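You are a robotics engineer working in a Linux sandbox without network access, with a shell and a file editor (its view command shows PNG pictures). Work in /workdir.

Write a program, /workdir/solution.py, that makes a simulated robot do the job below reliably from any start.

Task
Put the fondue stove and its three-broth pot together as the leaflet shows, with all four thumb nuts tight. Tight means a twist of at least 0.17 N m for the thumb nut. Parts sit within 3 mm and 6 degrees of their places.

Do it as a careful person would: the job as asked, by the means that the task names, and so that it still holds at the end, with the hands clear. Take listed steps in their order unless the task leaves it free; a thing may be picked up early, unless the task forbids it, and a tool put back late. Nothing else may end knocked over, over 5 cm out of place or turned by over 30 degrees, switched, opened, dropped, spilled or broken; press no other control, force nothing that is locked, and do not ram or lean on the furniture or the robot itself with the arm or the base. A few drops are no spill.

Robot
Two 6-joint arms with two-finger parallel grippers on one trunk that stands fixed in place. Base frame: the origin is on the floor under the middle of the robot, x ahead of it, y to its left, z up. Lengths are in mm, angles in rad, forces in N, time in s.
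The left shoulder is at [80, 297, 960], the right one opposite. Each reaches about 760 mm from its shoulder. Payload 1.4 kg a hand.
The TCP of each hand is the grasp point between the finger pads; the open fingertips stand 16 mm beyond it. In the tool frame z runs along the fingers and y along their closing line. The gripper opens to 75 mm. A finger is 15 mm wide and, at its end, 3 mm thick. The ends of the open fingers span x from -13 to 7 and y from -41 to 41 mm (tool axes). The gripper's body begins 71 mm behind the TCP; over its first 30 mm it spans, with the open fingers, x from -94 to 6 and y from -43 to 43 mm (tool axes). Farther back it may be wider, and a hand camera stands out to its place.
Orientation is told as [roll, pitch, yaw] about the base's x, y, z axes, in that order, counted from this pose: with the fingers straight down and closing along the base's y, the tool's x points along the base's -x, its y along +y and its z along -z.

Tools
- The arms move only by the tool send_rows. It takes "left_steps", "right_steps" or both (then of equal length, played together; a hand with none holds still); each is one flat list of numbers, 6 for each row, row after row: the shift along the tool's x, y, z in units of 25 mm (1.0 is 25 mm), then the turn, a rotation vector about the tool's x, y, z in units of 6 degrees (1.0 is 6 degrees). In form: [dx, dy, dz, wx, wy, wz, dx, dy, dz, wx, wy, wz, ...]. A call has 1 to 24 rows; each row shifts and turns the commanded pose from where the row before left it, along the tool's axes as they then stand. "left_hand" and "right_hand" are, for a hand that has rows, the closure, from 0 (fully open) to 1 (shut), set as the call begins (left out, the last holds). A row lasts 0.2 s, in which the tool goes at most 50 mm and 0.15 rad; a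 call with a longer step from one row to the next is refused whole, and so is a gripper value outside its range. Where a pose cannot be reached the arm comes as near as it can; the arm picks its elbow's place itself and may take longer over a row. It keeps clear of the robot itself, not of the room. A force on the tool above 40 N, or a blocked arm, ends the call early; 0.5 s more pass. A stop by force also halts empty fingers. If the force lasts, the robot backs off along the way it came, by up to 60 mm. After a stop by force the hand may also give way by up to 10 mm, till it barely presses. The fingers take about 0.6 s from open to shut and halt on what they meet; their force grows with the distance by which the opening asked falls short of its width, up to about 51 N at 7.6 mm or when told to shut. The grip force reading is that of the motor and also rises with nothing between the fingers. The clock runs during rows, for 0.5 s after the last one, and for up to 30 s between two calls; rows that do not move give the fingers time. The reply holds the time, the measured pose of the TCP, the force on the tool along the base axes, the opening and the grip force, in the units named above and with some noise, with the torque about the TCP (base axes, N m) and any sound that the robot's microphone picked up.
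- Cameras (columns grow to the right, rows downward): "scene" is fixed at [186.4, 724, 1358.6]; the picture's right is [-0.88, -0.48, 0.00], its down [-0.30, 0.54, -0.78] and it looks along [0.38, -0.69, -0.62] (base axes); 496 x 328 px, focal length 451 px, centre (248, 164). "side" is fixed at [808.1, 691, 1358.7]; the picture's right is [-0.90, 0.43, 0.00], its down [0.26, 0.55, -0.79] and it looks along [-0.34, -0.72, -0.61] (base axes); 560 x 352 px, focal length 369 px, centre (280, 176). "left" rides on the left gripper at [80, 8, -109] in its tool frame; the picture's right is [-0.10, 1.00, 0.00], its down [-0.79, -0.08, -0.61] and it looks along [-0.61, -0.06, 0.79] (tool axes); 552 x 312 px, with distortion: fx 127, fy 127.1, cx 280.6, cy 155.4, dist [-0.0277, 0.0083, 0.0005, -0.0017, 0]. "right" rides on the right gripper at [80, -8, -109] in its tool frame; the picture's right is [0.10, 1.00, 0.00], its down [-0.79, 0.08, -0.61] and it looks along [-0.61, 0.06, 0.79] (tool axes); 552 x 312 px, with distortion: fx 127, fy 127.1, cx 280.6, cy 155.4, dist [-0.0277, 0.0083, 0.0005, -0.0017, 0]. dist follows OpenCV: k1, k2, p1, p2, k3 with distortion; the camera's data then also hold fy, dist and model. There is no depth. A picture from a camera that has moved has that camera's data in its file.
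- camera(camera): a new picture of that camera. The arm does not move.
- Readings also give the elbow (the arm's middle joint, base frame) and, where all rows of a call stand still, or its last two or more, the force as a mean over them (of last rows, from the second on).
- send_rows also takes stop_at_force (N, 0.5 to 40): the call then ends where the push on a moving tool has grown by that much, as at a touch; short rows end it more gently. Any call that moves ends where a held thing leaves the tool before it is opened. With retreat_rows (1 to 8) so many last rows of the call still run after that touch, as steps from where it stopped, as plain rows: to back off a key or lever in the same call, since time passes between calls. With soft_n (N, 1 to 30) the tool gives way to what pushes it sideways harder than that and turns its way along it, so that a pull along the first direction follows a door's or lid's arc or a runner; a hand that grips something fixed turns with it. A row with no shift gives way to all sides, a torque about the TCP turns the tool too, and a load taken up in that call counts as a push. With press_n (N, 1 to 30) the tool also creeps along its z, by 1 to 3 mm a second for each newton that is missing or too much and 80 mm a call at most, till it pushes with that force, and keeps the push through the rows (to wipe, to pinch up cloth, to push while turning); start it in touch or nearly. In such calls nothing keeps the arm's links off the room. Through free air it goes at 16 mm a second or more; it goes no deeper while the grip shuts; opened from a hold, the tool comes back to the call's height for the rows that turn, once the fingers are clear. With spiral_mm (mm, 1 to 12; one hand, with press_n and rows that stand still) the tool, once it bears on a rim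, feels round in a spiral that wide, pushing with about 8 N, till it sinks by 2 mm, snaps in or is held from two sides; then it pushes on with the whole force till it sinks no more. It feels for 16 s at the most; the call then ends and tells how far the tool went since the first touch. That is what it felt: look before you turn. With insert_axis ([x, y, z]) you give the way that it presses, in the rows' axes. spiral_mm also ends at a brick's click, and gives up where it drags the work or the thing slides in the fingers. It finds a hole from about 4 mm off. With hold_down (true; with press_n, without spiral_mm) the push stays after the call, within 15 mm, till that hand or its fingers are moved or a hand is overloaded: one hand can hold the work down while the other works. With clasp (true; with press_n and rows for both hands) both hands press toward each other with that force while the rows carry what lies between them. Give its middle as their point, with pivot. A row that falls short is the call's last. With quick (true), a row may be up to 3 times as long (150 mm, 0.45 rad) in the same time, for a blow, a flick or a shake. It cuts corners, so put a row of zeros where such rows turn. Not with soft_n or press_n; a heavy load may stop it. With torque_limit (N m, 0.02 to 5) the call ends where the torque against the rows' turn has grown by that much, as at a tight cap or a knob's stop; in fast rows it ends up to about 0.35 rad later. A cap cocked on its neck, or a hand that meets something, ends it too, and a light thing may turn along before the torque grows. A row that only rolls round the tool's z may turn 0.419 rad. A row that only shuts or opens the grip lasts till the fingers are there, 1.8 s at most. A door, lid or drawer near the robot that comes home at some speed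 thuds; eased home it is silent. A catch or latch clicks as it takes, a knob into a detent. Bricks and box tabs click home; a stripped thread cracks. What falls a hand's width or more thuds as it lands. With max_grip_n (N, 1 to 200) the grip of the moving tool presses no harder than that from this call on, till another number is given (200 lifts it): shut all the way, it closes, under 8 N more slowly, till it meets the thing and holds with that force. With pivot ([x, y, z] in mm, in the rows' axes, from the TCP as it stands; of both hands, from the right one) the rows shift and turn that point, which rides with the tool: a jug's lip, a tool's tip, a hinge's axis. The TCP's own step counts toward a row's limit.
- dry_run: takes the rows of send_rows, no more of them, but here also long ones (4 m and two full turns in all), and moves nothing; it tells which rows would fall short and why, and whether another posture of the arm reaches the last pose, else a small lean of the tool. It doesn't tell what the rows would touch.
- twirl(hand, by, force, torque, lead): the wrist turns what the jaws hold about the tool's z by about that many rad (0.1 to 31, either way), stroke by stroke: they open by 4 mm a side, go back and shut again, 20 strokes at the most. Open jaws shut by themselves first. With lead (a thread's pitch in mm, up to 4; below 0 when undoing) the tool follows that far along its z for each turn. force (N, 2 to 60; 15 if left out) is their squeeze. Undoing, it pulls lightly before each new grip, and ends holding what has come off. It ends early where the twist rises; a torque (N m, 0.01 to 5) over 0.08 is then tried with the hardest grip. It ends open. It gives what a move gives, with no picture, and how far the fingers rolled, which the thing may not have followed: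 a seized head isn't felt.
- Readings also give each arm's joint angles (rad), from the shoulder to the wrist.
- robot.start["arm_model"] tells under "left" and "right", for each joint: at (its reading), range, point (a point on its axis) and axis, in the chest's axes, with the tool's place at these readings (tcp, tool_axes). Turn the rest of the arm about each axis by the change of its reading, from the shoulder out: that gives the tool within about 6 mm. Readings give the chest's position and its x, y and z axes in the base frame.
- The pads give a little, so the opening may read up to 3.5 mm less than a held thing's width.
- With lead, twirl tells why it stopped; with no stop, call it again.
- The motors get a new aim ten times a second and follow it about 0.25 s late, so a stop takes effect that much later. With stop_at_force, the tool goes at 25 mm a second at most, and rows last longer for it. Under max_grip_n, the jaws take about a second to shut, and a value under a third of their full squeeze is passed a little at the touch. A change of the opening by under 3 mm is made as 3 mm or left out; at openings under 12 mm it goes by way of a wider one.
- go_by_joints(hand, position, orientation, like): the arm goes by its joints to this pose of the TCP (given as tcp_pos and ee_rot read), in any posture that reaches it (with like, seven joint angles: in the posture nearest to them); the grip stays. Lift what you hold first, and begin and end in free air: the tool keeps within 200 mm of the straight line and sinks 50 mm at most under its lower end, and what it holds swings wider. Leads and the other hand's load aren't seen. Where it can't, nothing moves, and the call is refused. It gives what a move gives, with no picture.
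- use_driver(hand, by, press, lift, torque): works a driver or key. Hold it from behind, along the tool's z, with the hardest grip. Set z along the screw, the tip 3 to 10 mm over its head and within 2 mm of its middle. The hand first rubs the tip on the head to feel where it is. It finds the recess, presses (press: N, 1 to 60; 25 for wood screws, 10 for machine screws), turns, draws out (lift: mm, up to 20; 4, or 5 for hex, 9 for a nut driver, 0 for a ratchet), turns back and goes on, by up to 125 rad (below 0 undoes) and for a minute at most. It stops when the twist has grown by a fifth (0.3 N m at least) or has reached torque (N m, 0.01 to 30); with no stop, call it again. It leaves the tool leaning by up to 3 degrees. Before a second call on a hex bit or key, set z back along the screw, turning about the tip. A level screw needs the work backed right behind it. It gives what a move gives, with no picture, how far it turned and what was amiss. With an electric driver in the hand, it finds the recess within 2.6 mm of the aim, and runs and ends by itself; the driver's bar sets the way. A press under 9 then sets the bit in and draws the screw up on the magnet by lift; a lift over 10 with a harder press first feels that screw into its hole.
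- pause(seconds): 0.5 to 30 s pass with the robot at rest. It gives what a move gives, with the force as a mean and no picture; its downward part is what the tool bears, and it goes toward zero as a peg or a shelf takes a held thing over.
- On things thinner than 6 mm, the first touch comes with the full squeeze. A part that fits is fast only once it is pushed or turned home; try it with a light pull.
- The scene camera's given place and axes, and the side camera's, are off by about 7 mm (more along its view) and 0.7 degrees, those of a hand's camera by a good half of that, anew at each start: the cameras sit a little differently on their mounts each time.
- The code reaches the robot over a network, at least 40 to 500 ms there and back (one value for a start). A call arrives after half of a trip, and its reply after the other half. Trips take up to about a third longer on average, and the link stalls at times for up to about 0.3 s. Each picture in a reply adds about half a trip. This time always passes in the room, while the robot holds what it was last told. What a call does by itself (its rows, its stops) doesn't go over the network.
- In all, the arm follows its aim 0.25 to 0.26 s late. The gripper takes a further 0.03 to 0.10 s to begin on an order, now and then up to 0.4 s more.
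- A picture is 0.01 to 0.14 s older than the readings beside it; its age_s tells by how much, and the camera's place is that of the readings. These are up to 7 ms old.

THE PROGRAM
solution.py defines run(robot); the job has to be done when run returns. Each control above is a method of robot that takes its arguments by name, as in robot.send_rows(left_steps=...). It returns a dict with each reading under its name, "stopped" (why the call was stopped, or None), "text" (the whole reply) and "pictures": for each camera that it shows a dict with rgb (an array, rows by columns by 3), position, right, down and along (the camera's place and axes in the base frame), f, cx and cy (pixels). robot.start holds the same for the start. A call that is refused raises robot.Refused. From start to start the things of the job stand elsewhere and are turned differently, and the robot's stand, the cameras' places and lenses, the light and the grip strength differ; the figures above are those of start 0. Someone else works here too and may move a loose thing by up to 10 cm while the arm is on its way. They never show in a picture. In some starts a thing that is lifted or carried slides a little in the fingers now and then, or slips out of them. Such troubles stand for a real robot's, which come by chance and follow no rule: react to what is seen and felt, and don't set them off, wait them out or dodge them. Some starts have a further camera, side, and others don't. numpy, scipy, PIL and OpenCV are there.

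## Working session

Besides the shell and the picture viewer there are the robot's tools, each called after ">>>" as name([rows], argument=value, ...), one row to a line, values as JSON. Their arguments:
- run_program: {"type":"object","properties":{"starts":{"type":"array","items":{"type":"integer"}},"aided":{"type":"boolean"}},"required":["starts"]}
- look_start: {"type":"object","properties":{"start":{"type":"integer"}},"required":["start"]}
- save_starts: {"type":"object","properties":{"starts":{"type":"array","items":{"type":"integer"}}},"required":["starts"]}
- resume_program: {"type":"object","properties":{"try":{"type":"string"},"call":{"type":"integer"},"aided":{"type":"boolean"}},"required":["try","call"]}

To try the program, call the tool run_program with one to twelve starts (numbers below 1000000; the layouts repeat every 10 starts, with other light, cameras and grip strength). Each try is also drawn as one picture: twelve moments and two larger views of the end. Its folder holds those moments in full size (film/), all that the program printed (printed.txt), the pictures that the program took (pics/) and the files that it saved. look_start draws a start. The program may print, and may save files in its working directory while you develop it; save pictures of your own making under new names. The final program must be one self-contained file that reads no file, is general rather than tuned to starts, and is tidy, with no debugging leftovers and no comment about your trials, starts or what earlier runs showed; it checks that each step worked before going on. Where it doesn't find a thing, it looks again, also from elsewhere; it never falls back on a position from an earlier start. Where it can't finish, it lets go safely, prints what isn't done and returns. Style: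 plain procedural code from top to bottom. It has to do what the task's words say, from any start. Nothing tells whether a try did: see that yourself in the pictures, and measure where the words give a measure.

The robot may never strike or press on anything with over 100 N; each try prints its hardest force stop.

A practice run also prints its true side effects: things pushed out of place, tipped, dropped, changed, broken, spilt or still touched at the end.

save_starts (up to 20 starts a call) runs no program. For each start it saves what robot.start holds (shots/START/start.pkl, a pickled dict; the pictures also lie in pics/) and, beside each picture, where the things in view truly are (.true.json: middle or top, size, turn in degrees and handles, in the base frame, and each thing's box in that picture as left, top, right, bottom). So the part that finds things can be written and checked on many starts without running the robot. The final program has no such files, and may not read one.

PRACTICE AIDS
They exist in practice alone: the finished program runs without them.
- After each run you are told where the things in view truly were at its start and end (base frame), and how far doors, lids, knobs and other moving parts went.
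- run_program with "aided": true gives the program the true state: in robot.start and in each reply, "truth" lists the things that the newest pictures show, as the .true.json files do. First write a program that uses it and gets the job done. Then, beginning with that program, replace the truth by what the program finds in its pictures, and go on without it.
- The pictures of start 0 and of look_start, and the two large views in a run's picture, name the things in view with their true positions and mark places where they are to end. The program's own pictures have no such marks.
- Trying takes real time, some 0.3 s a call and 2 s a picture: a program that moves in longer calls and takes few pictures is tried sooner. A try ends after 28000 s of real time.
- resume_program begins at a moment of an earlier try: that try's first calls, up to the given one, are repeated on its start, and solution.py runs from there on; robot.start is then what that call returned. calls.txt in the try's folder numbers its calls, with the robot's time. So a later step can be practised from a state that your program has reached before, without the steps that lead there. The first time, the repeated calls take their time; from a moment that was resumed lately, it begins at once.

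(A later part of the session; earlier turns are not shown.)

```bash
cd /workdir; cat src/f_find.py src/h_survey.py; cat z_run.py devlog.py
```

```text
# ---------------------------------------------------------------- finding parts

STANDING = upright(0, 0, TABLE)
LYING = {kind: frame((-half, 0, TABLE + radius), rot((0, 90 * DEG, 0))) for kind, half, radius in (("leg", 40, 11), ("nut", 6.5, 12.5))}
LEANS = np.vstack([np.zeros(3)] + [lean * DEG * heading(np.linspace(0, 2 * np.pi, count, endpoint=False))
                                   for lean, count in ((5, 6), (10, 12), (16, 16), (23, 20), (31, 20))])


def shades(colours, table):
    """Log brightness against the table's, and two hues that do not depend on the light."""
    return np.concatenate([np.log((colours[..., :1] + 8) / (table + 8)), colours[..., 1:] / (colours[..., :1] + 12)], -1)


def prepare(view):
    """Works out how like each look each pixel is, and how far the view is free of the known things."""
    if "likeness" not in view:
        seen = shades(view["tones"], np.percentile(view["tones"][..., 0], 75))
        off = np.sum(((seen[:, :, None] - shades(TONES, 160)) / SPREADS) ** 2, -1)
        view["likeness"] = (1 / (1 + off ** 2 / 4)).astype(np.float32)
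    pixels = np.stack(np.meshgrid(*(np.arange(0, size + 3, 4) for size in view["size"])), -1)
    depth, _, owner = trace(scene_for(view) + view["blinds"], view["pose"][:3, 3], rays(view, pixels.reshape(-1, 2)))
    view["free"] = np.where(owner < 0, 1e4, depth).reshape(pixels.shape[:2])


def rate(view, shape, pose, shifts):
    """How well a view shows the shape at the pose under each of the shifts, and how much the view counts there."""
    eye = view["pose"][:3, 3]
    scores, counts = np.zeros(len(shifts)), np.zeros(len(shifts))
    places = apply(pose, shape[0]["middle"]) + shifts
    tiles = np.where(within(view, project(view, places), 4), np.round(unit(places - eye) * 4) @ [1, 10, 100], np.nan)
    for tile in np.unique(tiles[np.isfinite(tiles)]):
        own = np.flatnonzero(tiles == tile)
        middle = shifts[own[np.argmin(norm(shifts[own] - shifts[own].mean(0)))]]
        edges = expected_edges({**view, "blinds": []}, [{"shape": shape, "pose": shifted(pose, middle)}], [0])
        total = edges["worth"].sum()
        if total < 2:
            continue
        picks = np.searchsorted(np.cumsum(edges["worth"]), (np.arange(28) + 0.5) / 28 * total)
        edges = {key: value[picks] for key, value in edges.items()}
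        points = edges["world"] + (shifts[own] - middle)[:, None]
        pixels = project(view, points)
        sides = [np.clip(np.round(pixels + k * edges["normal"]).astype(int), 0, view["size"] - 1) for k in (-1.6, 1.6)]
        low, high = (view["tones"][side[..., 1], side[..., 0]] for side in sides)
        strength = contrast((high - low) / (25 + (high[..., :1] + low[..., :1]) / 2), edges["change"], edges["vague"])
        like = [view["likeness"][side[..., 1], side[..., 0], look] for side, look in zip(sides, edges["looks"].T)]
        like = np.where(edges["outward"] > 0, like[0], np.where(edges["outward"] < 0, like[1], np.minimum(*like))) \
            * (0.5 + 0.5 * np.minimum(*like))
        cells = (sides[0] + 2) // 4
        open_ = within(view, pixels) & (view["free"][cells[..., 1], cells[..., 0]] > norm(points - eye) - 5)
        shown = np.clip((strength - 0.03) / 0.17, 0, 1) * (0.25 + 0.75 * like)
        scores[own] = (shown * open_).sum(1) / np.maximum(open_.sum(1), 1)
        counts[own] = open_.mean(1) ** 2 * min(1.0, total / 15) * (300 / max(norm(places[own[0]] - eye), 200))
    return scores, counts


def vote(views, shape, pose, shifts):
    scores, counts = np.array([rate(view, shape, pose, shifts) for view in views]).swapaxes(0, 1)
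    return (scores * counts).sum(0) / (counts.sum(0) + 0.12 * len(views) ** 0.7)


def lattice(low, high, step):
    """Level shifts on a grid."""
    x, y = np.meshgrid(np.arange(low[0], high[0] + 0.01, step), np.arange(low[1], high[1] + 0.01, step))
    return np.stack([x.ravel(), y.ravel(), np.zeros(x.size)], 1)


def yaws_of(period, step):
    return np.arange(-period / 2, period / 2, step) * DEG if period else [0]


def seek(part, views, low, high, rest, period, rivals=PARTS):
    """Yields again and again the best score and pose that its rivals leave for a part in the attitude rest."""
    foot, body = KINDS[part["kind"]]["foot"], part["shape"][:1]
    plain = "profile" in body[0] and lean_of(rest) < 0.1
    shifts = lattice(low, high, 4)
    scores = np.max([vote(views, body, upright(0, 0, 0, yaw) @ rest, shifts) for yaw in yaws_of(0 if plain else period, 12)], 0)
    while True:
        for other in rivals:
            if other["found"] and abs(pose_of(other)[2, 3] - rest[2, 3]) < 14:
                scores[norm(shifts[:, :2] - middle_of(other)[:2]) < foot + KINDS[other["kind"]]["foot"] - 6] = 0
        best, left = (0.0, rest), scores.copy()
        for _ in range(5):
            peak, rough = shifts[left.argmax()], left.max()
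            if rough <= 0.7 * best[0]:
                break
            left[norm(shifts - peak) < 20] = 0
            near = peak + lattice((-4, -4), (4, 4), 4 / 3)
            rough = vote(views, body, rest, near).max() if plain else rough
            for yaw in yaws_of(period, 5):
                pose = upright(0, 0, 0, yaw) @ rest
                fine = (vote(views, part["shape"], pose, near) + rough) / 2
                if fine.max() > best[0]:
                    best = fine.max(), shifted(pose, near[fine.argmax()])
        yield best


def perches(part, low, high, attitude):
    """Where a part would come to rest on the others: its poses for various leans, each with the shifts that go with it."""
    ground = lattice(low - 110, high + 110, 2) + UP * TABLE
    eye = np.r_[(low + high) / 2, 3e4]
    relief = (eye[2] - trace(scene_for({"fingers": []}), eye, unit(ground - eye))[0]).reshape(len(np.unique(ground[:, 1])), -1)
    shifts = lattice(low, high, 4)
    rows, columns = (len(np.unique(shifts[:, k])) for k in (1, 0))
    poses = frame(axes=rot(LEANS) @ attitude[:3, :3]) @ frame(-part["shape"][0]["middle"])
    heights = np.zeros((len(poses), rows, columns))
    for pose, height in zip(poses, heights):
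        for x, y, z in apply(pose, SKINS[part["kind"]]):
            np.maximum(height, relief[round(55 + y / 2)::2, round(55 + x / 2)::2][:rows, :columns] - z, out=height)
    heights = heights.reshape(len(poses), -1)
    rests = (heights < heights.min(0) + 0.7) & (heights > heights[0].min() + 2)
    return [(pose, shifts[own] + np.outer(height[own], UP)) for pose, height, own in zip(poses, heights, rests) if own.any()]


def polished(views, shape, pose):
    """The best score and pose within a few mm and degrees of a pose."""
    dice, best = np.random.default_rng(0), (0, pose)
    for scale in np.geomspace(1, 0.3, 20):
        middle = frame(apply(best[1], shape[0]["middle"]))
        pose = nudged(middle, dice.normal(size=6) * doubts(0, 0, 3, 3) * scale * (best[0] > 0)) @ inv(middle) @ best[1]
        shifts = dice.normal(size=(150, 3)) * 2 * scale
        scores = vote(views, shape, pose, shifts)
        best = max(best, (scores.max(), shifted(pose, shifts[scores.argmax()])), key=score_of)
    return best


def seek_perched(part, views, low, high, rest, period):
    """Yields the best score and pose for a part that has come to rest on others, level or aslant."""
    plain = rest is STANDING and part["kind"] != "divider"
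    shape, finds = part["shape"][:1] if plain else part["shape"], []
    for yaw in yaws_of(0 if plain else period, 15):
        for pose, shifts in perches(part, low, high, upright(0, 0, 0, yaw) @ rest):
            scores = vote(views, shape, pose, shifts)
            finds.append((scores.max(), shifted(pose, shifts[scores.argmax()])))
    finds = [polished(views, shape, pose) for _, pose in sorted(finds, key=score_of)[-5:]]
    twins = [middle_of(other) for other in named(part["kind"]) if other["found"]]
    finds = [found for found in finds if all(norm(apply(found[1], shape[0]["middle"]) - twin) > 22 for twin in twins)]
    score, pose = max(finds, key=score_of, default=(0, rest))
    turned = [pose @ upright(0, 0, 0, yaw) for yaw in yaws_of(period * plain, 4)]
    yield 0.85 * score, max(turned, key=lambda pose: vote(views, part["shape"], pose, np.zeros((1, 3))))


def score_of(found):
    return found[0]


def named(*kinds):
    return [part for kind in kinds for part in PARTS if part["kind"] == kind]


def align(view):
    """Turns a camera's believed pose by some degrees, until the known parts fall on their images."""
    parts = [thing for thing in scene_for(view) if thing["kind"] != "finger"]
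    edges = expected_edges(view, parts + view["fingers"], range(len(parts)), 5)
    edges = {key: value[edges["worth"] == 1] for key, value in edges.items()}
    steps = np.arange(-9, 10) * DEG
    turns = np.array([(0, 0, 0, x, y, z) for x in steps for y in steps for z in steps])
    poses = nudged(view["pose"], turns[norm(turns) < 9.5 * DEG])
    pixels = np.stack([project(view, edges["world"], pose) for pose in poses], 1)
    best = poses[np.clip(edge_strength(view, edges, pixels, 2.0), 0, 0.4).sum(0).argmax()]
    believe(view["camera"], best, doubts(8, 8, 1.5, 1.5), parts[0])
    move_view(view, pose_of(view["camera"]))


def seekers_for(part, views, patch, fallen):
    """The searches for a part, each with what would carry it. One that has fallen may lie on its side, in its seat or on others."""
    kind, period = part["kind"], KINDS[part["kind"]]["period"]
    rests = [(STANDING, period)] + [(LYING[kind], 180) for _ in range(fallen and kind in LYING)]
    seekers = [(seek(part, views, *patch, *rest), None) for rest in rests]
    if fallen and kind == due_seat()["kind"]:
        x, y, z = place_of(due_seat())[:3, 3]
        seekers.append((seek(part, views, (x - 4, y - 4), (x + 4, y + 4), upright(0, 0, z), period, named(kind)), PARTS[0]))
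    if fallen and patch is not ROOM and kind != "base":
        seekers += [(seek_perched(part, views, *patch, *rest), PARTS[0]) for rest in rests]
    return seekers


def find(parts, views, least="likely", doubt=3, patch=ROOM, fallen=False):
    """Seeks parts on a patch of the table in all the views together."""
    riders = [other for other in PARTS if other["found"] and any(other["carrier"] is part for part in parts)]
    for part in parts + riders:
        part["found"] = False
    for view in views if parts else ():
        prepare(view)
    seekers = {part["kind"]: seekers_for(part, views, patch, fallen) for part in parts}
    for part in parts:
        finds = [(*next(seeker), carrier) for seeker, carrier in seekers[part["kind"]]]
        part["score"], pose, carrier = max(finds, key=score_of)
        if fallen: note("   finds", part["kind"], *[f"{s:.2f} {apply(P, part['shape'][0]['middle']).round()} {lean_of(P) / DEG:.0f};" for s, P, _ in finds])
        if part["score"] > KINDS[part["kind"]]["likely" if riders else least]:
            reset(part, pose, doubts(doubt, 3, 3, 4) if carrier else doubts(doubt, 0.02, 0.01, 4))
            hand_over(part, carrier)
            part["seat"] = None
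    for rider in riders:
        rider["found"] = True


def recall(views):
    """Gives earlier views the camera poses that fit all that is known now."""
    for view in views:
        arm = view["camera"]["carrier"]
        move_view(view, forward(arm, view["angles"] + arm["errors"])[0] @ view["camera"]["offset"])
    return views

# ---------------------------------------------------------------- looking about

# Where the left and the right hand look from: x, y, z, course and tilt in degrees.
STATIONS = [((390, 220, 1000, -15, 25), (390, -260, 1000, 15, 25)),
            ((430, 330, 930, 5, 22), (430, -100, 930, 10, 22)),
            ((560, 240, 930, -5, 32), (560, -290, 930, -10, 32)),
            ((430, 80, 930, -15, 22), (380, -320, 930, -20, 18)),
            ((290, 270, 940, 0, 5), (290, -130, 940, 10, 5))]
PLAINEST_FIRST = [("base", "pot", "ring"), ("tin", "cover", "cup", "leg"), ("dish", "guard", "snuffer", "nut", "divider")]
WIDE = (7, 6, 5, 4, 3, 2, 2)


def look(name, reaches=(5, 4, 3, 2, 2)):
    view = take_view(name)
    digest(view, reaches)
    for part in known_parts():
        if part["shown"] > 12 and norm(middle_of(part) - view["pose"][:3, 3]) > 130:
            part["missed"] = (part["missed"] + (part["support"] < 0.15)) * (part["support"] < 0.4)
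    return view


def missing(*kinds):
    return [part for part in named(*(kinds or KINDS)) if not part["found"]]


def survey():
    """Finds all the parts, and learns meanwhile how the arms' readings err."""
    for kind, facts in KINDS.items():
        for _ in range(facts["count"]):
            part = {"kind": kind, "shape": SHAPES[kind], "carrier": None, "offset": np.eye(4), "found": False, "seat": None}
            PARTS.append(enlist(part, np.zeros(6)))
    views = []
    for places in STATIONS:
        glide({name: [station(*place)] for name, place in zip(SIDES, places)})
        for name in SIDES:
            view = take_view(name)
            if not views:
                find(named("ring", "tin", "cover", "leg", "base"), [view], "sure", 60)
            elif len(views) == 1:
                align(view)
            digest(view, WIDE)
            views.append(view)
        if len(views) == 2:
            find(missing("base", "pot", "cup"), recall(views), "sure", 8)
    for kinds in PLAINEST_FIRST:
        find(named(*kinds), recall(views))
    points = np.concatenate([apply(pose_of(part), SKINS[part["kind"]]) for part in known_parts()])
    WORLD.update(patch=(points.min(0), points.max(0)), hull=ConvexHull(points[:, :2]).equations)
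    note("survey", " ".join(f"{p['kind'][:3]}{p['score'] * 100:.0f}" for p in PARTS))


def absent(part):
    """Whether the last picture should have shown a part and didn't."""
    return part["shown"] > 4 and part["support"] < 0.3


def regain(part, view, doubt, pivot=None, fair=0.7):
    """Where a part fits a view less than fairly, tries whether it has moved by more than its edges can be followed."""
    if not part["found"] or part["shown"] < 4 or part["support"] > fair:
        return
    support, cov, items = part["support"], WORLD["cov"].copy(), [dict(item) for item in WORLD["items"]]
    pivot, dice = frame(middle_of(part)) if pivot is None else pivot, np.random.default_rng(0)
    for scale in (1, 0.5, 0.25):
        things = scene_for(view)
        edges = expected_edges(view, things, [k for k, thing in enumerate(things) if thing is part], 4)
        moves = nudged(pivot, dice.normal(size=(1500, 6)) * doubt * scale) @ inv(pivot)
        points = edges["world"][:, None, None] @ np.swapaxes(moves[:, :3, :3], 1, 2)
        strength = edge_strength(view, edges, project(view, points[:, :, 0] + moves[:, :3, 3]), 1 + scale)
        best = moves[(edges["worth"] @ np.clip(strength, 0, 0.25)).argmax()]
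        part["offset"] = inv(pose_of(part["carrier"])) @ best @ pose_of(part)
    unsettle(part, doubt / 2, pivot)
    digest(view, (3, 2, 2))
    note("  regain", part["kind"], f"{support:.2f} {part['support']:.2f}")
    if part["support"] < support + 0.12:
        WORLD["cov"] = cov
        for item, before in zip(WORLD["items"], items):
            item.update(before)
        move_view(view, pose_of(view["camera"]))


def find_near(part, views):
    """Seeks a part on the table round the place where it was."""
    place = middle_of(part)[:2]
    find([part], views, "sure", patch=(place - 140, place + 140), fallen=True)
    note("  find near", part["kind"], f"{part['score']:.2f}", middle_of(part)[:2] - place, f"lean {lean_of(pose_of(part)) / DEG:.0f}")
    if part["found"]:
        digest(views[-1])


def go_aside(arm, place, side):
    """Takes a hand to where its camera sees a place from above and from one side."""
    away = (place - arm["points"][0]) * [1, 1, 0]
    course = bearing(away) + side * 25 * DEG
    tallest = max(apply(pose_of(part), SKINS[part["kind"]])[:, 2].max() for part in known_parts())
    spot = arm["points"][0] + unit(away) * np.clip(norm(away), 380, 630) - 70 * heading(course)
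    poses = frame(np.r_[spot[:2], tallest + 55], aimed(course, TILTS))
    travel(arm, best_of(poses, strain(arm, poses) + 3 * TILTS), 75)


def look_for(part, arm, *views):
    """Seeks a part round the place where it was, in the given views and in two more."""
    place, views, part["found"] = middle_of(part), list(views), False
    for side in (1, -1):
        go_aside(arm, place, side)
        views.append(look(arm["name"], WIDE))
    find_near(part, views)


def review():
    """Follows up the loose parts that have failed to show in several pictures."""
    for part in known_parts(PARTS[0]):
        if not part["carrier"] and part["missed"] > 2:
            note("  review", part["kind"], middle_of(part))
            look_for(part, min(ARMS.values(), key=lambda arm: norm(middle_of(part) - arm["points"][0])))


def search():
    """Looks all over the table for the parts whose places aren't known."""
    views = []
    for places in STATIONS:
        for name, place in zip(SIDES, places):
            if missing():
                travel(ARMS[name], station(*place), 75)
                views.append(look(name, WIDE))
        if missing():
            parts = missing()
            find(parts, recall(views), "likely" if places is STATIONS[-1] else "sure", fallen=True)
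            note("  search", [(part["kind"], round(part["score"], 2), middle_of(part).round().tolist()) for part in parts])


def begin(robot):
    connect(robot)
    start_tracking(robot.start)
    WORLD.update(seats=list_seats(), tried=[], draws=0)
    survey()
    WORLD["first_place"] = pose_of(PARTS[0])[:3, 3]


def withdraw():
    """Leaves the hands empty and clear of the table."""
    for _ in range(3):
        try:
            if not all(seat["done"] for seat in WORLD["seats"]):
                free_hands()
            for arm in ARMS.values():
                send_home(arm)
            return
        except Exception as trouble:
            print(f"Trouble in withdrawing: {trouble}")


def run(robot):
    try:
        begin(robot)
        assemble()
    except Exception as trouble:
        print(f"Trouble in looking about: {trouble}")
    withdraw()
    undone = [seat["kind"] for seat in WORLD["seats"] if not seat["done"]]
    print("Not done: " + ", ".join(undone) if undone else "The stove is put together.")

# ---- development wrapper (not in the final program)
import pickle as _pickle, time as _time, traceback as _tb
np.set_printoptions(precision=1, suppress=True, linewidth=170)
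_LOG = []; _NOTES = []; _SEEN = {}
def err(P): return np.r_[P[:3, 3], rotvec(P) / DEG]
def note(*a): _NOTES.append(f'{len(_LOG) - 1} ' + ' '.join(' '.join(str(x).split()).replace('[ ', '[').replace(' ]', ']') if isinstance(x, np.ndarray) else str(x) for x in a))
def _strip(r):
    r = dict(r); r['pictures'] = {c: {k: v for k, v in p.items() if k != 'rgb'} for c, p in r.get('pictures', {}).items()}
    return r
class _Spy:
    def __init__(s, robot): s.r = robot; s.start = robot.start; s.Refused = robot.Refused; _LOG.append(('start', {}, _strip(robot.start)))
    def __getattr__(s, n):
        def f(**k):
            r = getattr(s.r, n)(**k); _LOG.append((n, k, _strip(r)))
            if r.get('stopped'): note('STOP', r['stopped'])
            if 'out of reach' in r.get('text', ''): note('REACH', r['text'].split('out of reach')[1][35:140])
            return r
        return f
_digest = digest
def digest(view, *a):
    _digest(view, *a); arm = view['camera']['carrier']
    _SEEN[len(_LOG) - 1] = dict(pose=view['pose'], tool=tool(arm) if arm else None, things=[(t['kind'], t['pose'], t.get('support'), t.get('shown'), t['offset'][1, 3]) for t in scene_for(view)])
def truth_near(word, place):
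    T = next((r["truth"] for n, k, r in _LOG[::-1] if r.get("truth")), [])
    T = sorted((norm(np.array(t["centre"]) - place), np.round(t["centre"]).tolist(), round(t.get("tilt", 0))) for t in T if word in t["name"])
    return T[0][1:] if T else None
_find_near = find_near
def find_near(part, views):
    slim = [{k: v for k, v in view.items() if k not in ('likeness', 'free', 'rgb', 'tones')} for view in views]
    _pickle.dump(({k: v for k, v in WORLD.items() if k not in ('robot', 'reply')}, ARMS, CAMERAS, PARTS, part, slim), open(f'fn_{len(_LOG) - 1 + _BASE}.pkl', 'wb'))
    _find_near(part, views)
    note("   TRUE", truth_near(part["kind"], middle_of(part)), "believed", middle_of(part).round(), f"{lean_of(pose_of(part)) / DEG:.0f} {part['found']} {part['support']:.2f}")
_take_view = take_view
def take_view(name):
    view = _take_view(name); view['n'] = len(_LOG) - 1
    return view
_fill = fill
def fill(seat):
    if _LOG[-1][0] != 'start': _pickle.dump(({k: v for k, v in WORLD.items() if k not in ('robot', 'reply')}, ARMS, CAMERAS, PARTS), open(f'state_{len(_LOG) - 1 + _BASE}.pkl', 'wb'))
    return _fill(seat)
_BASE = 0; _STATE = None
#STATE
if _STATE:
    import base64 as _b64, zlib as _z
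    def begin(robot):
        w, a, c, p = _pickle.loads(_z.decompress(_b64.b64decode(_STATE)))
        WORLD.update(w, robot=robot); ARMS.update(a); CAMERAS.update(c); PARTS[:] = p
        for part in PARTS: part['shape'] = SHAPES[part['kind']]
        for seat in WORLD['seats']:
            if not seat['done']: seat.update(SEATS[seat['kind']]); seat['offset'][2, 3] = seat['height']
_run = run
def run(robot):
    t0 = _time.time(); c0 = _time.process_time()
    try: _run(_Spy(robot))
    except BaseException: print(_tb.format_exc()[-900:])
    finally:
        _pickle.dump(_LOG, open('log.pkl', 'wb')); _pickle.dump(_SEEN, open('seen.pkl', 'wb')); open('notes.txt', 'w').write('\n'.join(_NOTES) + '\n')
        print('DEV calls', len(_LOG), 'pics', sum(n == 'camera' for n, k, r in _LOG), 'real', round(_time.time() - t0), 'cpu', round(_time.process_time() - c0))
```

```bash
cd /workdir; cat src/g_plan.py
```

```text
# ---------------------------------------------------------------- planning

COURSES = np.arange(36) * 10 * DEG
TILTS = np.arange(0, 71, 5) * DEG
RING_PREMIUM = 2


def skin(shape):
    """Points all over a shape."""
    points = []
    for solid in shape:
        points += [np.linspace(a, b, int(norm(b - a) / 5) + 2) for a, b in solid.get("edges", ())]
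        for a, b in zip(solid.get("profile", ())[:-1], solid.get("profile", ())[1:]):
            for radius, z in np.linspace(a, b, int(norm(b - a) / 10) + 2):
                angles = np.linspace(0, 2 * np.pi, int(1.2 * radius) + 5, endpoint=False)
                points.append(solid["at"] + UP * z + radius * heading(angles))
    return np.unique(np.concatenate(points).round(1), axis=0)


SKINS = {kind: skin(shape) for kind, shape in SHAPES.items()}


def hand_blocks(arm, opening, load=None):
    """The convex solids of a hand, and of the part that it holds, in the tool's frame."""
    blocks = [block(solid["corners"] + (0, side * opening / 2, 0), "blind") for side in (-1, 1) for solid in FINGERS[side]]
    blocks += HAND + HAND_CAMERA[SIDES[arm["name"]]]
    if load:
        points = apply(load["offset"], SKINS[load["kind"]])
        ways = np.array(np.meshgrid(*[(-1, 0, 1)] * 3)).reshape(3, -1).T @ load["offset"][:3, :3].T
        blocks.append(block(points[np.unique((points @ ways.T).argmax(0))], "blind"))
    return blocks


def clearances(poses, blocks, things):
    """How near the blocks come, at each of the poses, to each of the things."""
    result = np.full((len(poses), len(things)), 25.0)
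    corners = np.concatenate([solid["corners"] for solid in blocks])
    low, high = corners.min(0) - 25, corners.max(0) + 25
    floor = (poses[:, 2, :3] @ corners.T).min(1) + poses[:, 2, 3] - 25
    for k, thing in enumerate(things):
        points = apply(pose_of(thing), SKINS[thing["kind"]])
        near = np.flatnonzero((floor < points[:, 2].max()) & (norm(poses[:, :2, 3] - points[:, :2].mean(0)) < 330))
        local = ((points - poses[near, None, :3, 3]) @ poses[near, :3, :3]).astype(np.float32)
        rows, columns = np.nonzero(np.all((local > low) & (local < high), -1) & (points[:, 2] > floor[near, None]))
        local = local[rows, columns].T
        apart = np.min([(solid["planes"][:, :3] @ local + solid["planes"][:, 3:]).max(0) for solid in blocks], 0)
        np.minimum.at(result[:, k], near[rows], apart)
    return result


def strain(arm, poses):
    """The cost of the arm's posture for each of the poses: it grows near full stretch and near the joints' stops."""
    cost = np.full(poses.shape[:-2], np.inf)
    near = norm(poses[..., :3, 3] - 240 * poses[..., :3, 2] - arm["points"][1]) < 620
    if near.any():
        angles, miss = solve(arm, poses[near])
        _, points, axes = forward(arm, angles)
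        upper, lower = (np.cross(points[:, k + 1] - points[:, k], axes[:, 1]) for k in (1, 2))
        slack = norm(upper) + norm(lower) - norm(upper + lower)
        room = np.minimum(angles - arm["range"][0], arm["range"][1] - angles).min(1) / DEG
        cost[near] = np.where((miss < 0.3) & (slack > 6) & (room > 3), 12 * np.exp(-slack / 16) + 3 * np.exp(-room / 8), np.inf)
    return cost


def trespass(poses, blocks):
    """The cost of coming near the table or the robot's stand, or of reaching out beyond the patch where the parts lay."""
    corners = np.concatenate([solid["corners"] for solid in blocks[2:3] + blocks[5:6] + HAND + blocks[8:10]])
    world = poses[:, None, :3, 3] + corners @ np.swapaxes(poses[:, :3, :3], 1, 2)
    low, high = WORLD["patch"]
    beyond = np.max([3 * (low[1] + 15 - world[..., 1]), world[..., 1] - high[1] - 40, world[..., 0] - high[0]], (0, 2))
    height = world[..., 2].min(1) - TABLE
    off_stand = np.maximum(world[..., 0] - 190, world[..., 2] - 970).min(1) > 0
    tips = (poses[:, 2, :3] @ np.r_[blocks[0]["corners"], blocks[3]["corners"]].T).min(1) + poses[:, 2, 3] - TABLE
    return np.where((height > 8) & (tips > 0.3) & off_stand, 0.03 * np.maximum(beyond, 0) + 3 * np.exp(-height / 8), np.inf)


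def room_needed(thing, own):
    """Small parts that stand loose are given a wide berth; the part in question and the stove need less."""
    return -1.0 if thing is own else 0.0 if on_stove(thing) else 7.0 if thing["kind"] == "leg" else 3.0


def on_stove(part):
    return part["kind"] == "base" or part["carrier"] is PARTS[0]


def pose_costs(arm, poses, opening, things, own, rise):
    """What it costs to come down by rise to each of the poses; infinite where the hand would touch something."""
    cost = np.maximum(strain(arm, poses), strain(arm, shifted(poses, UP * rise)))
    blocks, possible = hand_blocks(arm, opening), np.isfinite(cost)
    apart = np.min([clearances(shifted(poses[possible], UP * z), blocks, things) for z in (0, 18, 40)], 0)
    spare = apart - [room_needed(thing, own) for thing in things]
    weights = np.array([2 if thing is own else 4 for thing in things])
    cost[possible] += trespass(poses[possible], blocks) + np.where(spare > 0, weights * np.exp(-np.abs(spare) / 4), np.inf).sum(1)
    return cost


def grips_of(grip, tilts=TILTS):
    """The ways to hold a part, as TCP poses in its frame: by course, tilt and side."""
    course, tilt, side = np.meshgrid(COURSES, tilts, [-1, 1] if "wall" in grip else [0], indexing="ij")
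    bite = 16 - min((grip["top"] - grip["low"]) / 2, 14)
    place = np.stack([-bite * np.sin(tilt) - np.cos(tilt), side * grip.get("wall", 0),
                      grip["low"] + 16 * np.cos(tilt) + 7 * np.abs(np.sin(tilt))], -1)
    return frame(axes=rot(np.multiply.outer(course, UP))) @ frame(place, aimed(0, tilt))


def hooks_of(grip):
    """The TCP's poses, in a hollow part's frame, with the shut fingertips just behind its near wall.

    A hand that lies flat reaches farthest; rolled, it keeps its camera off the table."""
    course, tilt, roll = np.meshgrid(COURSES, TILTS, np.radians([0, -55, 55]), indexing="ij")
    slope = np.tan(tilt + np.abs(roll) / 7)
    depth = np.clip(10 / (slope + 0.1), 3, 7)
    tip = np.stack([grip["width"] / 2 - grip["wall"] + 5 + depth * slope, 0 * tilt, grip["top"] - depth], -1)
    corner = np.stack([0 * roll + 7, -3.8 * np.sign(roll), 0 * roll + 16], -1)
    hand = frame(tip, aimed(0, tilt) @ rot(np.multiply.outer(roll, UP))) @ frame(-corner)
    return frame(axes=rot(np.multiply.outer(course, UP))) @ hand


HOLDS = {kind: grips_of(grip) for kind, grip in GRIPS.items()}
LYING_HOLDS = grips_of(dict(low=52, top=63), np.radians([-80, -70, -60, -50, -40, -30, 30, 40, 50, 55, 60, 65]))
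OTHER_END = frame((0, 0, 80), rot((np.pi, 0, 0)))


def lying(part):
    return part["kind"] in LYING and abs(pose_of(part)[2, 2]) < 0.6


def upside_down(part):
    """Both faces of a nut look alike, but its thread starts at one only: the wrong way up, it slides down its rod."""
    return part["kind"] == "nut" and on_stove(part) and norm(np.abs(part["offset"][:3, 3]) - (67, 67, NUT_DOWN - 2)) < 5.2


def known_parts(*but):
    return [part for part in PARTS if part["found"] and not any(part is other for other in but)]


def repetition(poses):
    """The cost of poses that are like those already tried for this step."""
    return sum(2 * np.exp(-(norm((poses - tried)[..., :3, 3]) / 25) ** 2 - (norm((poses - tried)[..., :3, 2]) / 0.25) ** 2)
               for tried in WORLD["tried"])


def pick_costs(part, holds, opening=None):
    """By arm, the cost of each way to take hold of a part where it is."""
    poses = pose_of(part) @ holds
    extra = 0.6 * (160 * DEG - lean_of(poses)) ** 2 + repetition(poses)
    return {name: pose_costs(arm, poses, opening or GRIPS[part["kind"]]["opening"], known_parts(), part, 45) + extra
            for name, arm in ARMS.items()}


def place_costs(part, holds, goal, rise):
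    """By arm, the cost of each way to hold a part at a goal."""
    return {name: pose_costs(arm, goal @ holds, GRIPS[part["kind"]]["opening"], known_parts(part), part, rise)
            for name, arm in ARMS.items()}


def least(costs):
    return min(cost.min() for cost in costs.values())


def cheapest(plans):
    return min(plans, key=lambda plan: plan["cost"], default={"cost": np.inf})


def best_of(poses, cost):
    return poses[np.unravel_index(cost.argmin(), cost.shape)]


def best_transfer(part, holds, picks, places, goal, period):
    """The cheapest grip that serves at both ends; the goal may be turned by any multiple of the period."""
    plans = []
    for name, place in places.items():
        for turn in range(0, len(COURSES), max(period // 10, 1)):
            cost = picks[name] + np.roll(place, -turn, 0)
            plans.append({"cost": cost.min(), "move": "park", "part": part, "arm": ARMS[name], "grip": best_of(holds, cost),
                          "goal": goal @ upright(0, 0, 0, COURSES[turn])})
    return cheapest(plans)


def resampled(track, marks, wanted):
    return np.stack([np.interp(wanted, marks, angles) for angles in track.T], 1)


def paced(arm, track, pace):
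    """The same track of joint angles in steps of at most so many mm."""
    poses = tool(arm, track)
    steps = gap(poses[1:], poses[:-1])
    marks = np.r_[0, np.cumsum(np.maximum(norm(steps[:, :3]), 280 * norm(steps[:, 3:])) + 1e-6)]
    return resampled(track, marks, np.linspace(0, marks[-1], int(marks[-1] / pace) + 2)[1:])


def route(arm, goal):
    """A track of joint angles to the goal, as clear of the parts as can be. What is out of reach on the way is cut short."""
    start, last = tool(arm), solve(arm, goal)[0]
    blocks, things = hand_blocks(arm, max(arm["width"], arm["opening"]), arm["load"]), known_parts(arm["load"])
    best = np.inf, None
    for rise in (0, 30, 60, 100, 150, 200):
        for pull in (0, 50, 110):
            cost, top = 0.004 * (rise + pull), max(start[2, 3], goal[2, 3]) + rise
            if cost > best[0]:
                continue
            ends = [[pose, shifted(pose, UP * min(top - pose[2, 3], 90 - pull / 2)),
                     shifted(pose, UP * (top - pose[2, 3]) + pull * heading(bearing(arm["points"][0] - pose[:3, 3])))]
                    for pose in (start, goal)]
            track, miss = solve(arm, between(ends[0] + ends[1][::-1], 15), arm["angles"])
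            track = np.vstack([arm["angles"], track[miss < 1], last])
            poses = tool(arm, paced(arm, track, 15))
            spare = clearances(poses, blocks, things).min(1)
            cost += 5 * np.sum(np.exp(-spare / 4) - np.exp(-25 / 4)) + np.minimum(trespass(poses, blocks), 500).mean()
            cost += 0.1 * np.minimum(strain(arm, poses), 10).sum() + 0.1 * np.sum(miss >= 1)
            best = min(best, (cost, track), key=lambda pair: pair[0])
    return paced(arm, best[1], 30)


def room_round(places, *but):
    """How far places on the table are from the nearest part."""
    return cKDTree(np.concatenate([apply(pose_of(other), SKINS[other["kind"]])[:, :2]
                                   for other in known_parts(*but)])).query(places[:, :2])[0]


def free_spots(part, reach, cost_of):
    """A few places on the table with so much room round them, well apart and the cheapest first."""
    spots = lattice(*WORLD["patch"], 10)[:, :2]
    spots = spots[(spots @ WORLD["hull"][:, :2].T + WORLD["hull"][:, 2]).max(1) < -0.7 * reach]
    room = room_round(spots, part) - reach
    costs = np.where(room > 8, cost_of(spots) + 3 * np.exp(-room / 30), np.inf)
    chosen = []
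    while len(chosen) < 8 and np.isfinite(costs.min()):
        chosen.append(spots[costs.argmin()])
        costs[norm(spots - chosen[-1]) < 55] = np.inf
    return [np.r_[spot, 0] for spot in chosen]


def reach_of(part):
    return norm(SKINS[part["kind"]][:, :2]).max()


def stretch_cost(spots, costs, easy=400):
    """A rough cost for getting at spots with the arm that has the best of the given costs."""
    arm = ARMS[min(costs, key=lambda name: costs[name].min())]
    return ((norm(spots - arm["points"][0, :2]) - easy) / 150) ** 2


def best_relay(part, picks, places, goal):
    """The cheapest way to set a part down at a spot from which another grip takes it on to its goal.

    A nut may also rest on the ring: up there a hand can lie flatter than on the table, and so reaches farther with it."""
    holds, period, plans = HOLDS[part["kind"]], KINDS[part["kind"]]["period"], []
    spots = free_spots(part, reach_of(part), lambda spots: stretch_cost(spots, picks) + stretch_cost(spots, places))
    if part["kind"] == "nut":
        spots += list(apply(pose_of(named("ring")[0]), 66.5 * heading(COURSES[::9])) * [1, 1, 0] + NUT_DOWN * UP)
    for spot in spots:
        there = place_costs(part, holds, shifted(STANDING, spot), 45)
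        for turn in range(period // 10 or 1):
            turned = {name: np.roll(cost, -turn, 0) for name, cost in there.items()}
            plans.append(best_transfer(part, holds, picks, turned, upright(*spot, COURSES[turn]) @ STANDING, period))
            plans[-1]["cost"] += best_transfer(part, holds, turned, places, goal, period)["cost"] + 1 + RING_PREMIUM * (spot[2] > 0)
    return cheapest(plans)


def due_seat():
    return next((seat for seat in WORLD["seats"] if not seat["done"]), WORLD["seats"][-1])


def place_of(seat):
    """The pose that a seat asks of its part; in a stack, as near to the stove's axis as the part below allows."""
    pose = pose_of(PARTS[0]) @ seat["offset"]
    if seat["on"] != "base":
        pose[:2, 3] += 0.7 * (pose_of(named(seat["on"])[0]) - pose)[:2, 3]
    return pose


def best_hook(part):
    """The cheapest way to hook the fingertips into a hollow part and pull it nearer."""
    hooks = hooks_of(GRIPS[part["kind"]])
    pulls = -45 * heading(COURSES + yaw_of(pose_of(part)))
    room = np.min([room_round(middle_of(part) + share * pulls, part) for share in (0.5, 1)], 0) - KINDS[part["kind"]]["foot"]
    plans = []
    for name, cost in pick_costs(part, hooks, 3).items():
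        nearer = pulls @ heading(bearing(ARMS[name]["points"][0] - middle_of(part)))
        cost = cost + np.where((room > 8) & (nearer > 25), 10 - nearer / 10, np.inf)[:, None, None] + [0, 2, 2]
        grip = best_of(hooks, cost)
        press = -5 * UP * (lean_of(grip) < 123 * DEG)
        plans.append({"cost": cost.min(), "move": "shove", "part": part, "arm": ARMS[name], "grip": grip,
                      "path": [press, press + 1.1 * pulls[cost.min((1, 2)).argmin()]]})
    return cheapest(plans)


def best_toppling(nut):
    """The cheapest way to push over a nut that stands on its rim; if that can be, so that its lower face comes on top."""
    plans = []
    for side in (1, -1):
        way = side * heading(bearing(pose_of(nut)[:3, 2]))
        poses = frame(middle_of(nut) - 19 * way + 5 * UP, aimed(COURSES[:, None], TILTS)) @ frame((-4, 0, -16))
        grips, push = inv(pose_of(nut)) @ poses, 30 * way + 4 * UP
        extra = 3 * (1 - side) + 30 * np.exp(-room_round(middle_of(nut) + 25 * way[None], nut)[0] / 8)
        for name, cost in pick_costs(nut, grips, 3).items():
            cost = cost + pose_costs(ARMS[name], shifted(poses, push), 3, known_parts(nut), nut, 40) + extra
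            plans.append({"cost": cost.min(), "move": "shove", "part": nut, "arm": ARMS[name], "grip": best_of(grips, cost), "path": [push]})
    return cheapest(plans)


def best_laying(nut):
    """The cheapest way to take a nut off its rod and stand it on its rim, with room to push it over."""
    holds = HOLDS["nut"]
    picks, plans = pick_costs(nut, holds), []
    for spot in free_spots(nut, 35, lambda spots: stretch_cost(spots, picks, 360)):
        for goal in (upright(*spot, yaw) @ LYING["nut"] for yaw in COURSES[::3]):
            places = {name: cost + 20 * np.abs((goal @ holds)[..., 2, 1]) for name, cost in place_costs(nut, holds, goal, 45).items()}
            plans.append(best_transfer(nut, holds, picks, places, goal, 0))
    return cheapest(plans)


def swung(part, grips, slant):
    """A part's pose after jaws that shut aslant have turned it about the place where they hold it."""
    pivots = frame((pose_of(part) @ grips)[..., :3, 3])
    return pivots @ upright(0, 0, 0, slant) @ inv(pivots) @ pose_of(part)


def best_righting(leg):
    """The cheapest way to stand a fallen leg up; failing that, to lay it where and how that can be done."""
    ways = []
    for end in (np.eye(4), OTHER_END):
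        for slant in np.radians([0, -20, 20, -40, 40]):
            holds = inv(pose_of(leg)) @ swung(leg, end @ LYING_HOLDS, slant) @ end @ LYING_HOLDS
            costs = pick_costs(leg, holds, GRIPS["leg"]["opening"] + 40 * abs(slant))
            ways.append(({name: cost + 6 * abs(slant) for name, cost in costs.items()}, {"end": end, "slant": slant}))
    picks = min((costs for costs, _ in ways), key=least)
    stands = [shifted(STANDING, spot) for spot in free_spots(leg, 14, lambda spots: stretch_cost(spots, picks, 520))]
    stands = [(place_costs(leg, LYING_HOLDS, goal, 45), goal) for goal in stands]
    plans = [{**best_transfer(leg, LYING_HOLDS, costs, *stand, 0), **way} for costs, way in ways for stand in stands]
    for spot in free_spots(leg, 42, lambda spots: stretch_cost(spots, picks, 330))[:4] if cheapest(plans)["cost"] > 12 else ():
        goals = [upright(*spot, yaw) @ LYING["leg"] for yaw in COURSES[::3]]
        there = [place_costs(leg, LYING_HOLDS, goal, 45) for goal in goals]
        onward = [cheapest(best_transfer(leg, LYING_HOLDS, costs, *stand, 0) for stand in stands)["cost"] for costs in there]
        for k, goal in enumerate(goals):
            plan = cheapest({**best_transfer(leg, LYING_HOLDS, costs, there[k], goal, 360), **way} for costs, way in ways)
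            plans.append({**plan, "cost": plan["cost"] + min(onward[k], onward[k - 6]) + 3})
    return cheapest(plans)


def best_move(parts, seat):
    """The cheapest next move of one of the parts toward a seat: straight there, by way of the table or nearer on a hook."""
    if lying(parts[0]):
        return cheapest(map(best_righting if seat["kind"] == "leg" else best_toppling, parts))
    if upside_down(parts[0]):
        return best_laying(parts[0])
    kind, goal = seat["kind"], place_of(seat)
    places = {name: cost + strain(ARMS[name], goal @ HOLDS[kind])
              for name, cost in place_costs(parts[0], HOLDS[kind], goal, seat["entry"] + 18).items()}
    picks = [pick_costs(part, HOLDS[kind]) for part in parts]
    plan = cheapest({**best_transfer(part, HOLDS[kind], costs, places, goal, KINDS[kind]["period"]), "move": "fit"}
                    for part, costs in zip(parts, picks))
    costs, part = min(zip(picks, parts), key=lambda pair: least(pair[0]))
    if plan["cost"] > 8 and np.isfinite(least(costs)):
        plan = cheapest([plan, best_relay(part, costs, places, goal)])
    if least(costs) > 8 and "wall" in GRIPS[kind] and not on_stove(part):
        plan = cheapest([plan, best_hook(part)])
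    return plan


def best_clearing(parts, seat):
    """The cheapest way to take away a small part that stands in the way of the next move."""
    hindrances = []
    for other in known_parts(*parts):
        if not on_stove(other) and not lying(other) and KINDS[other["kind"]]["foot"] < 30:
            other["found"] = False
            hindrances.append((best_move(parts, seat), other))
            other["found"] = True
    plans = []
    for freed, other in sorted(hindrances, key=lambda pair: pair[0]["cost"])[:2]:
        if not np.isfinite(freed["cost"]):
            break
        holds, offset = HOLDS[other["kind"]], other["offset"]
        picks = pick_costs(other, holds)
        busy = [middle_of(other), middle_of(freed["part"]), freed.get("goal", offset)[:3, 3]]
        for spot in free_spots(other, reach_of(other), lambda spots: stretch_cost(spots, picks)
                               + sum(20 * np.exp(-norm(spots - place[:2]) / 60) for place in busy))[:4]:
            goal = other["offset"] = shifted(STANDING, spot)
            plans.append(best_transfer(other, holds, picks, place_costs(other, holds, goal, 45), goal, 0))
            plans[-1]["cost"] = 0.5 * plans[-1]["cost"] + best_move(parts, seat)["cost"]
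            other["offset"] = offset
    return cheapest(plans)


def best_parking(arm):
    """The pose on the table in which a hand can most easily leave what it holds."""
    part = arm["load"]
    spots = free_spots(part, reach_of(part), lambda spots: ((norm(spots - arm["points"][0, :2]) - 450) / 150) ** 2)
    goals = np.array([part["came_from"]] + [upright(*spot, yaw) @ STANDING for spot in spots for yaw in COURSES])
    cost = pose_costs(arm, goals @ inv(part["offset"]), GRIPS[part["kind"]]["opening"], known_parts(part), part, 45)
    return goals[(cost + 2 * (np.arange(len(goals)) > 0)).argmin()]


def turning_pose(nut):
    """The pose at which the fingers take a nut on its rod, however far down it is."""
    return shifted(pose_of(nut), UP * (NUT_DOWN + 2.5 - nut["offset"][2, 3]))


def best_strokes(nut):
    """The arm, the first grip and the angle of the strokes that turn a nut on its rod farthest for the least cost."""
    plans, poses = [], turning_pose(nut) @ HOLDS["nut"]
    for name, cost in place_costs(nut, HOLDS["nut"], turning_pose(nut), 33).items():
        room = clearances(poses.reshape(-1, 4, 4), HAND + HAND_CAMERA[SIDES[name]], known_parts()).min(1)
        cost = cost + 15 * np.maximum(7 - room, 0).reshape(cost.shape)
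        for count in range(3, 14):
            along = np.array([np.roll(cost, k, 0) for k in range(count)])
            total = (along.mean(0) + along.max(0)) / 2 + 35 / count + 3 * TILTS[:, None] ** 4 + repetition(poses) / 2
            plans.append({"cost": total.min(), "arm": ARMS[name], "span": COURSES[count - 1], "grip": best_of(HOLDS["nut"], total)})
    return cheapest(plans)


# ---------------------------------------------------------------- getting about

# Where the hands wait: x, y, z, course and tilt in degrees.
HOMES = {"left": (270, 420, 1020, 15, 12), "right": (290, -320, 1020, 0, 12)}


def station(x, y, z, course, tilt):
    return frame((x, y, z), aimed(course * DEG, tilt * DEG))


def lead(arm, goal, opening=None):
    """Takes a hand to a pose in free air."""
    for _ in range(3):
        follow({arm["name"]: route(arm, goal)}, opening=opening)
        if norm(gap(goal, tool(arm)) * LEVER) < 40:
            return
    check(False, f"the {arm['name']} hand falls short")


def send_home(arm):
    home = station(*HOMES[arm["name"]])
    if norm(gap(home, tool(arm)) * LEVER) > 40:
        lead(arm, home)


def travel(arm, goal, opening=None):
    """Takes a hand to a pose in free air; the other hand goes out of its way first, unless it grips something."""
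    for other in ARMS.values():
        if other is not arm and other["opening"] > 0:
            send_home(other)
    lead(arm, goal, opening)


def rise(arm, height):
    """Lifts a hand straight up, as far as it can follow."""
    poses = shifted(tool(arm), np.outer(np.linspace(height, 0, 8), UP))
    glide({arm["name"]: [poses[np.argmax(solve(arm, poses, arm["angles"])[1] < 1)]]}, pace=12)
```

```bash
cd /workdir; cat x4.py; ls runs | grep 023; grep -hE "DROP|BACK|RESTORED|finds|TRUE|TROUBLE" runs/023*/notes.txt | wc -l; cat t61.py; cat src/b2_kinds.py
```

```text
def attempt(job):
    try:
        job()
    except Exception as trouble:
        note("TROUBLE", trouble, "" if isinstance(trouble, RuntimeError) else _tb.format_exc()[-600:])
        try:
            free_hands(); search()
        except Exception as trouble:
            note("TROUBLE2", trouble, "" if isinstance(trouble, RuntimeError) else _tb.format_exc()[-600:])
    WORLD["tried"].clear()


def lay_and_topple(dice):
    holds = HOLDS["nut"]
    nuts = [nut for nut in named("nut") if nut["found"] and not lying(nut)]
    picks, nut = min(((pick_costs(nut, holds), nut) for nut in nuts), key=lambda pair: min(c[:, 10].min() for c in pair[0].values()) + dice.random())
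    plans = []; easy = dice.uniform(330, 470)
    for spot in free_spots(nut, 35, lambda spots: stretch_cost(spots, picks, easy))[:5]:
        for yaw in COURSES[::3]:
            goal = upright(*spot, yaw) @ frame((0, 0, TABLE + 13.5), rot((0, 78 * DEG, 0))) @ frame((0, 0, -6.5))
            places = {name: cost + 20 * np.abs((goal @ holds)[..., 2, 1]) for name, cost in place_costs(nut, holds, goal, 45).items()}
            plans.append(best_transfer(nut, holds, picks, places, goal, 0)); plans[-1]["cost"] += 3 * dice.random()
    plan = cheapest(plans); check(np.isfinite(plan["cost"]), "no laying")
    note("LAY", middle_of(nut).round(), truth_near("nut", middle_of(nut)), plan["goal"][:3, 3], plan["arm"]["name"], f"{plan['cost']:.1f}")
    pick(plan); set_down(plan["arm"], plan["goal"])
    note("LAID", truth_near("nut", middle_of(nut)))
    look_for(nut, plan["arm"])
    for _ in range(3):
        true = truth_near("nut", middle_of(nut))
        if not nut["found"] or not true or abs(true[1] - 90) > 30: break
        if not lying(nut):
            reset(nut, shifted(plan["goal"], middle_of(nut) * [1, 1, 0] - apply(plan["goal"], (0, 0, 6.5)) * [1, 1, 0]), doubts(3, .1, .1, 5))
        saved = WORLD["tried"][:]
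        q = best_toppling(nut)
        for _ in range(int(dice.integers(0, 6))):
            WORLD["tried"] += [pose_of(nut) @ q["grip"]] * 2; q = best_toppling(nut)
        P = pose_of(nut) @ q["grip"]; way = unit(q["path"][0] * [1, 1, 0])
        note("TOPPLE", true, q["arm"]["name"], f"cost {q['cost']:.1f} tilt {180 - lean_of(P) / DEG:.0f} z.way {P[:3, 2] @ way:.2f} y.way {abs(P[:3, 1] @ way):.2f} side {way @ pose_of(nut)[:3, 2]:.0f}")
        shove(q)
        note("TOPPLED", truth_near("nut", middle_of(nut)))


def drop_one(kind, dice):
    holds = HOLDS[kind]
    parts = [part for part in named(kind) if part["found"] and not lying(part)]
    picks, part = min(((pick_costs(part, holds), part) for part in parts), key=lambda pair: least(pair[0]))
    home, plans = pose_of(part), []
    check(least(picks) < 9, "hard to pick")
    for _ in range(8):
        other = dice.choice([p for p in named("base", "base", "ring", "dish", "guard", "cover") if p is not part and p["found"]])
        way = heading(bearing(np.array([400, 0, 0]) - middle_of(other)) + dice.uniform(-1.3, 1.3))
        spot = (middle_of(other) + way * (KINDS[other["kind"]]["foot"] + KINDS[kind]["foot"] * dice.uniform(-0.7, 0.5))) * [1, 1, 0]
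        goal = shifted(STANDING, spot + UP * (dice.uniform(50, 110) + 60 * (other["kind"] == "base")))
        plans.append({**best_transfer(part, holds, picks, place_costs(part, holds, goal, 30), goal, 0), "on": other["kind"]}); plans[-1]["cost"] += 6 * dice.random()
    plan = cheapest(plans); check(np.isfinite(plan["cost"]), "no drop"); arm = plan["arm"]
    note("DROP", kind, "on", plan["on"], plan["goal"][:3, 3])
    pick(plan); travel(arm, held_at(part, plan["goal"])); set_jaws(arm, GRIPS[kind]["opening"] + 8 * (GRIPS[kind]["opening"] < 60))
    free_hands(); review(); search()
    note("DROPPED", truth_near(kind, middle_of(part)), middle_of(part).round(), f"{lean_of(pose_of(part)) / DEG:.0f}", part["found"])
    if part["found"] and not lying(part):
        picks = pick_costs(part, holds)
        plan = cheapest(best_transfer(part, holds, picks, place_costs(part, holds, goal, 45), goal, 0)
                        for goal in [home] + [shifted(STANDING, s) for s in free_spots(part, reach_of(part), lambda spots: stretch_cost(spots, picks))])
        note("BACK", f"{plan['cost']:.1f}"); check(np.isfinite(plan["cost"]), "no way back")
        pick(plan); set_down(plan["arm"], plan["goal"])
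        note("RESTORED", truth_near(kind, middle_of(part)))


def assemble():
    dice = np.random.default_rng(int(abs(middle_of(PARTS[0])[0]) * 1000))
    for _ in range(3):
        attempt(lambda: lay_and_topple(dice))
    for kind in dice.choice(["cup", "tin", "cover", "snuffer", "leg", "ring", "dish", "guard", "pot", "nut", "divider"], 4, replace=False):
        attempt(lambda: drop_one(str(kind), dice))
023_start84
023_start85
023_start86
023_start87
023_start88
023_start89
023_start90
023_start91
023_start96
023_start99
467
# t61.py files: find_near on kept inputs with the present code
exec(open('dev.py').read())
def note(*a): print(*a)
for f in sys.argv[1:]:
    w,a,c,p,part,views=pickle.load(open(f,'rb'));WORLD.update(w);ARMS.update(a);CAMERAS.update(c);PARTS[:]=p
    for q in PARTS: q['shape']=SHAPES[q['kind']]
    if 'tones' not in views[0]:
        L=loadlog(f.split('/')[1])
        for v in views: u=make_view(next(iter(L[v['n']][2]['pictures'].values())));v.update(rgb=u['rgb'],tones=u['tones'])
    t0=time.time();print(f);find_near(part,views);print('   ->',middle_of(part).round(),f"lean {lean_of(pose_of(part))/DEG:.0f} support {part['support']:.2f} {time.time()-t0:.0f}s",flush=True)

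# foot: radius on the table; period: degrees after which it looks the same (0: round);
# sure, likely: the scores that count as a find in one picture and in several.
KINDS = {
    "base": dict(count=1, foot=87, period=90, sure=0.42, likely=0.3),
    "pot": dict(count=1, foot=63, period=180, sure=0.27, likely=0.22),
    "ring": dict(count=1, foot=75, period=90, sure=0.45, likely=0.35),
    "tin": dict(count=1, foot=25, period=0, sure=0.4, likely=0.3),
    "cover": dict(count=1, foot=29, period=0, sure=0.4, likely=0.3),
    "cup": dict(count=1, foot=29, period=0, sure=0.46, likely=0.33),
    "snuffer": dict(count=1, foot=25, period=0, sure=0.5, likely=0.3),
    "dish": dict(count=1, foot=45, period=0, sure=0.4, likely=0.24),
    "guard": dict(count=1, foot=72, period=0, sure=0.4, likely=0.22),
    "leg": dict(count=4, foot=11, period=0, sure=0.4, likely=0.27),
    "nut": dict(count=4, foot=12, period=0, sure=0.4, likely=0.3),
    "divider": dict(count=1, foot=20, period=120, sure=0.4, likely=0.28),
}
ROOM = (230, -640), (870, 540)

# width: what lies between the pads; opening: on the way there; low, top: the heights between which the pads hold;
# wall: for a part that is held by its wall, that wall's radius.
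GRIPS = {
    "base": dict(width=6, opening=30, low=42, top=70),
    "dish": dict(width=3, opening=17, low=8, top=20, wall=45.5),
    "cup": dict(width=58, opening=75, low=11, top=28),
    "tin": dict(width=50, opening=67, low=27, top=38),
    "cover": dict(width=58, opening=75, low=3, top=19),
    "snuffer": dict(width=15, opening=33, low=10, top=22),
    "leg": dict(width=22, opening=42, low=45, top=80),
    "ring": dict(width=18.5, opening=36, low=1.5, top=10, wall=66),
    "nut": dict(width=25, opening=42, low=1.5, top=13),
    "pot": dict(width=4, opening=22, low=58, top=90, wall=68.5),
    "divider": dict(width=17, opening=35, low=74, top=96),
    "guard": dict(width=4, opening=20, low=15, top=23, wall=45),
}

# The leaflet's steps in order. height: of the part's place above the table; entry: how far above that place it first
# meets its seat; rim: the radius at which it does; play: the room that the seat leaves; yaw: its turn on the base;
# bevel: the height of a bevel at its foot that leads it in; drop: how far above its place it is let go.
SEATS = {
    "dish": dict(on="base", height=12, entry=6, rim=47, play=1.5),
    "cup": dict(on="dish", height=16, entry=6.5, rim=29, play=1.5),
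    "tin": dict(on="cup", height=20, entry=24, rim=25, play=1),
    "cover": dict(on="tin", height=44, entry=14, rim=26, play=1),
    "snuffer": dict(on="cover", height=59, entry=4, rim=12, play=1.2),
    "leg": dict(on="base", height=18, entry=101, rim=4, play=1.2),
    "ring": dict(on="base", height=98, entry=21, rim=80, play=0.8),
    "nut": dict(on="base", height=114, entry=5, rim=3, play=0.2),
    "pot": dict(on="ring", height=100, entry=8, rim=55, play=1.8, yaw=90 * DEG),
    "divider": dict(on="pot", height=112, entry=79, rim=50, play=1.2, bevel=4.5, drop=4.5),
    "guard": dict(on="pot", height=183, entry=8, rim=60, play=1.5, drop=3),
}
NUT_DOWN = 108.0  # the height of a nut that bears on the ring
TWIST = 0.33  # N m; well above what counts as tight, as the joints' friction shows in the reading
SLIPPING_TWIST = 0.24  # N m; asked for once the pads must be slipping round a nut
```

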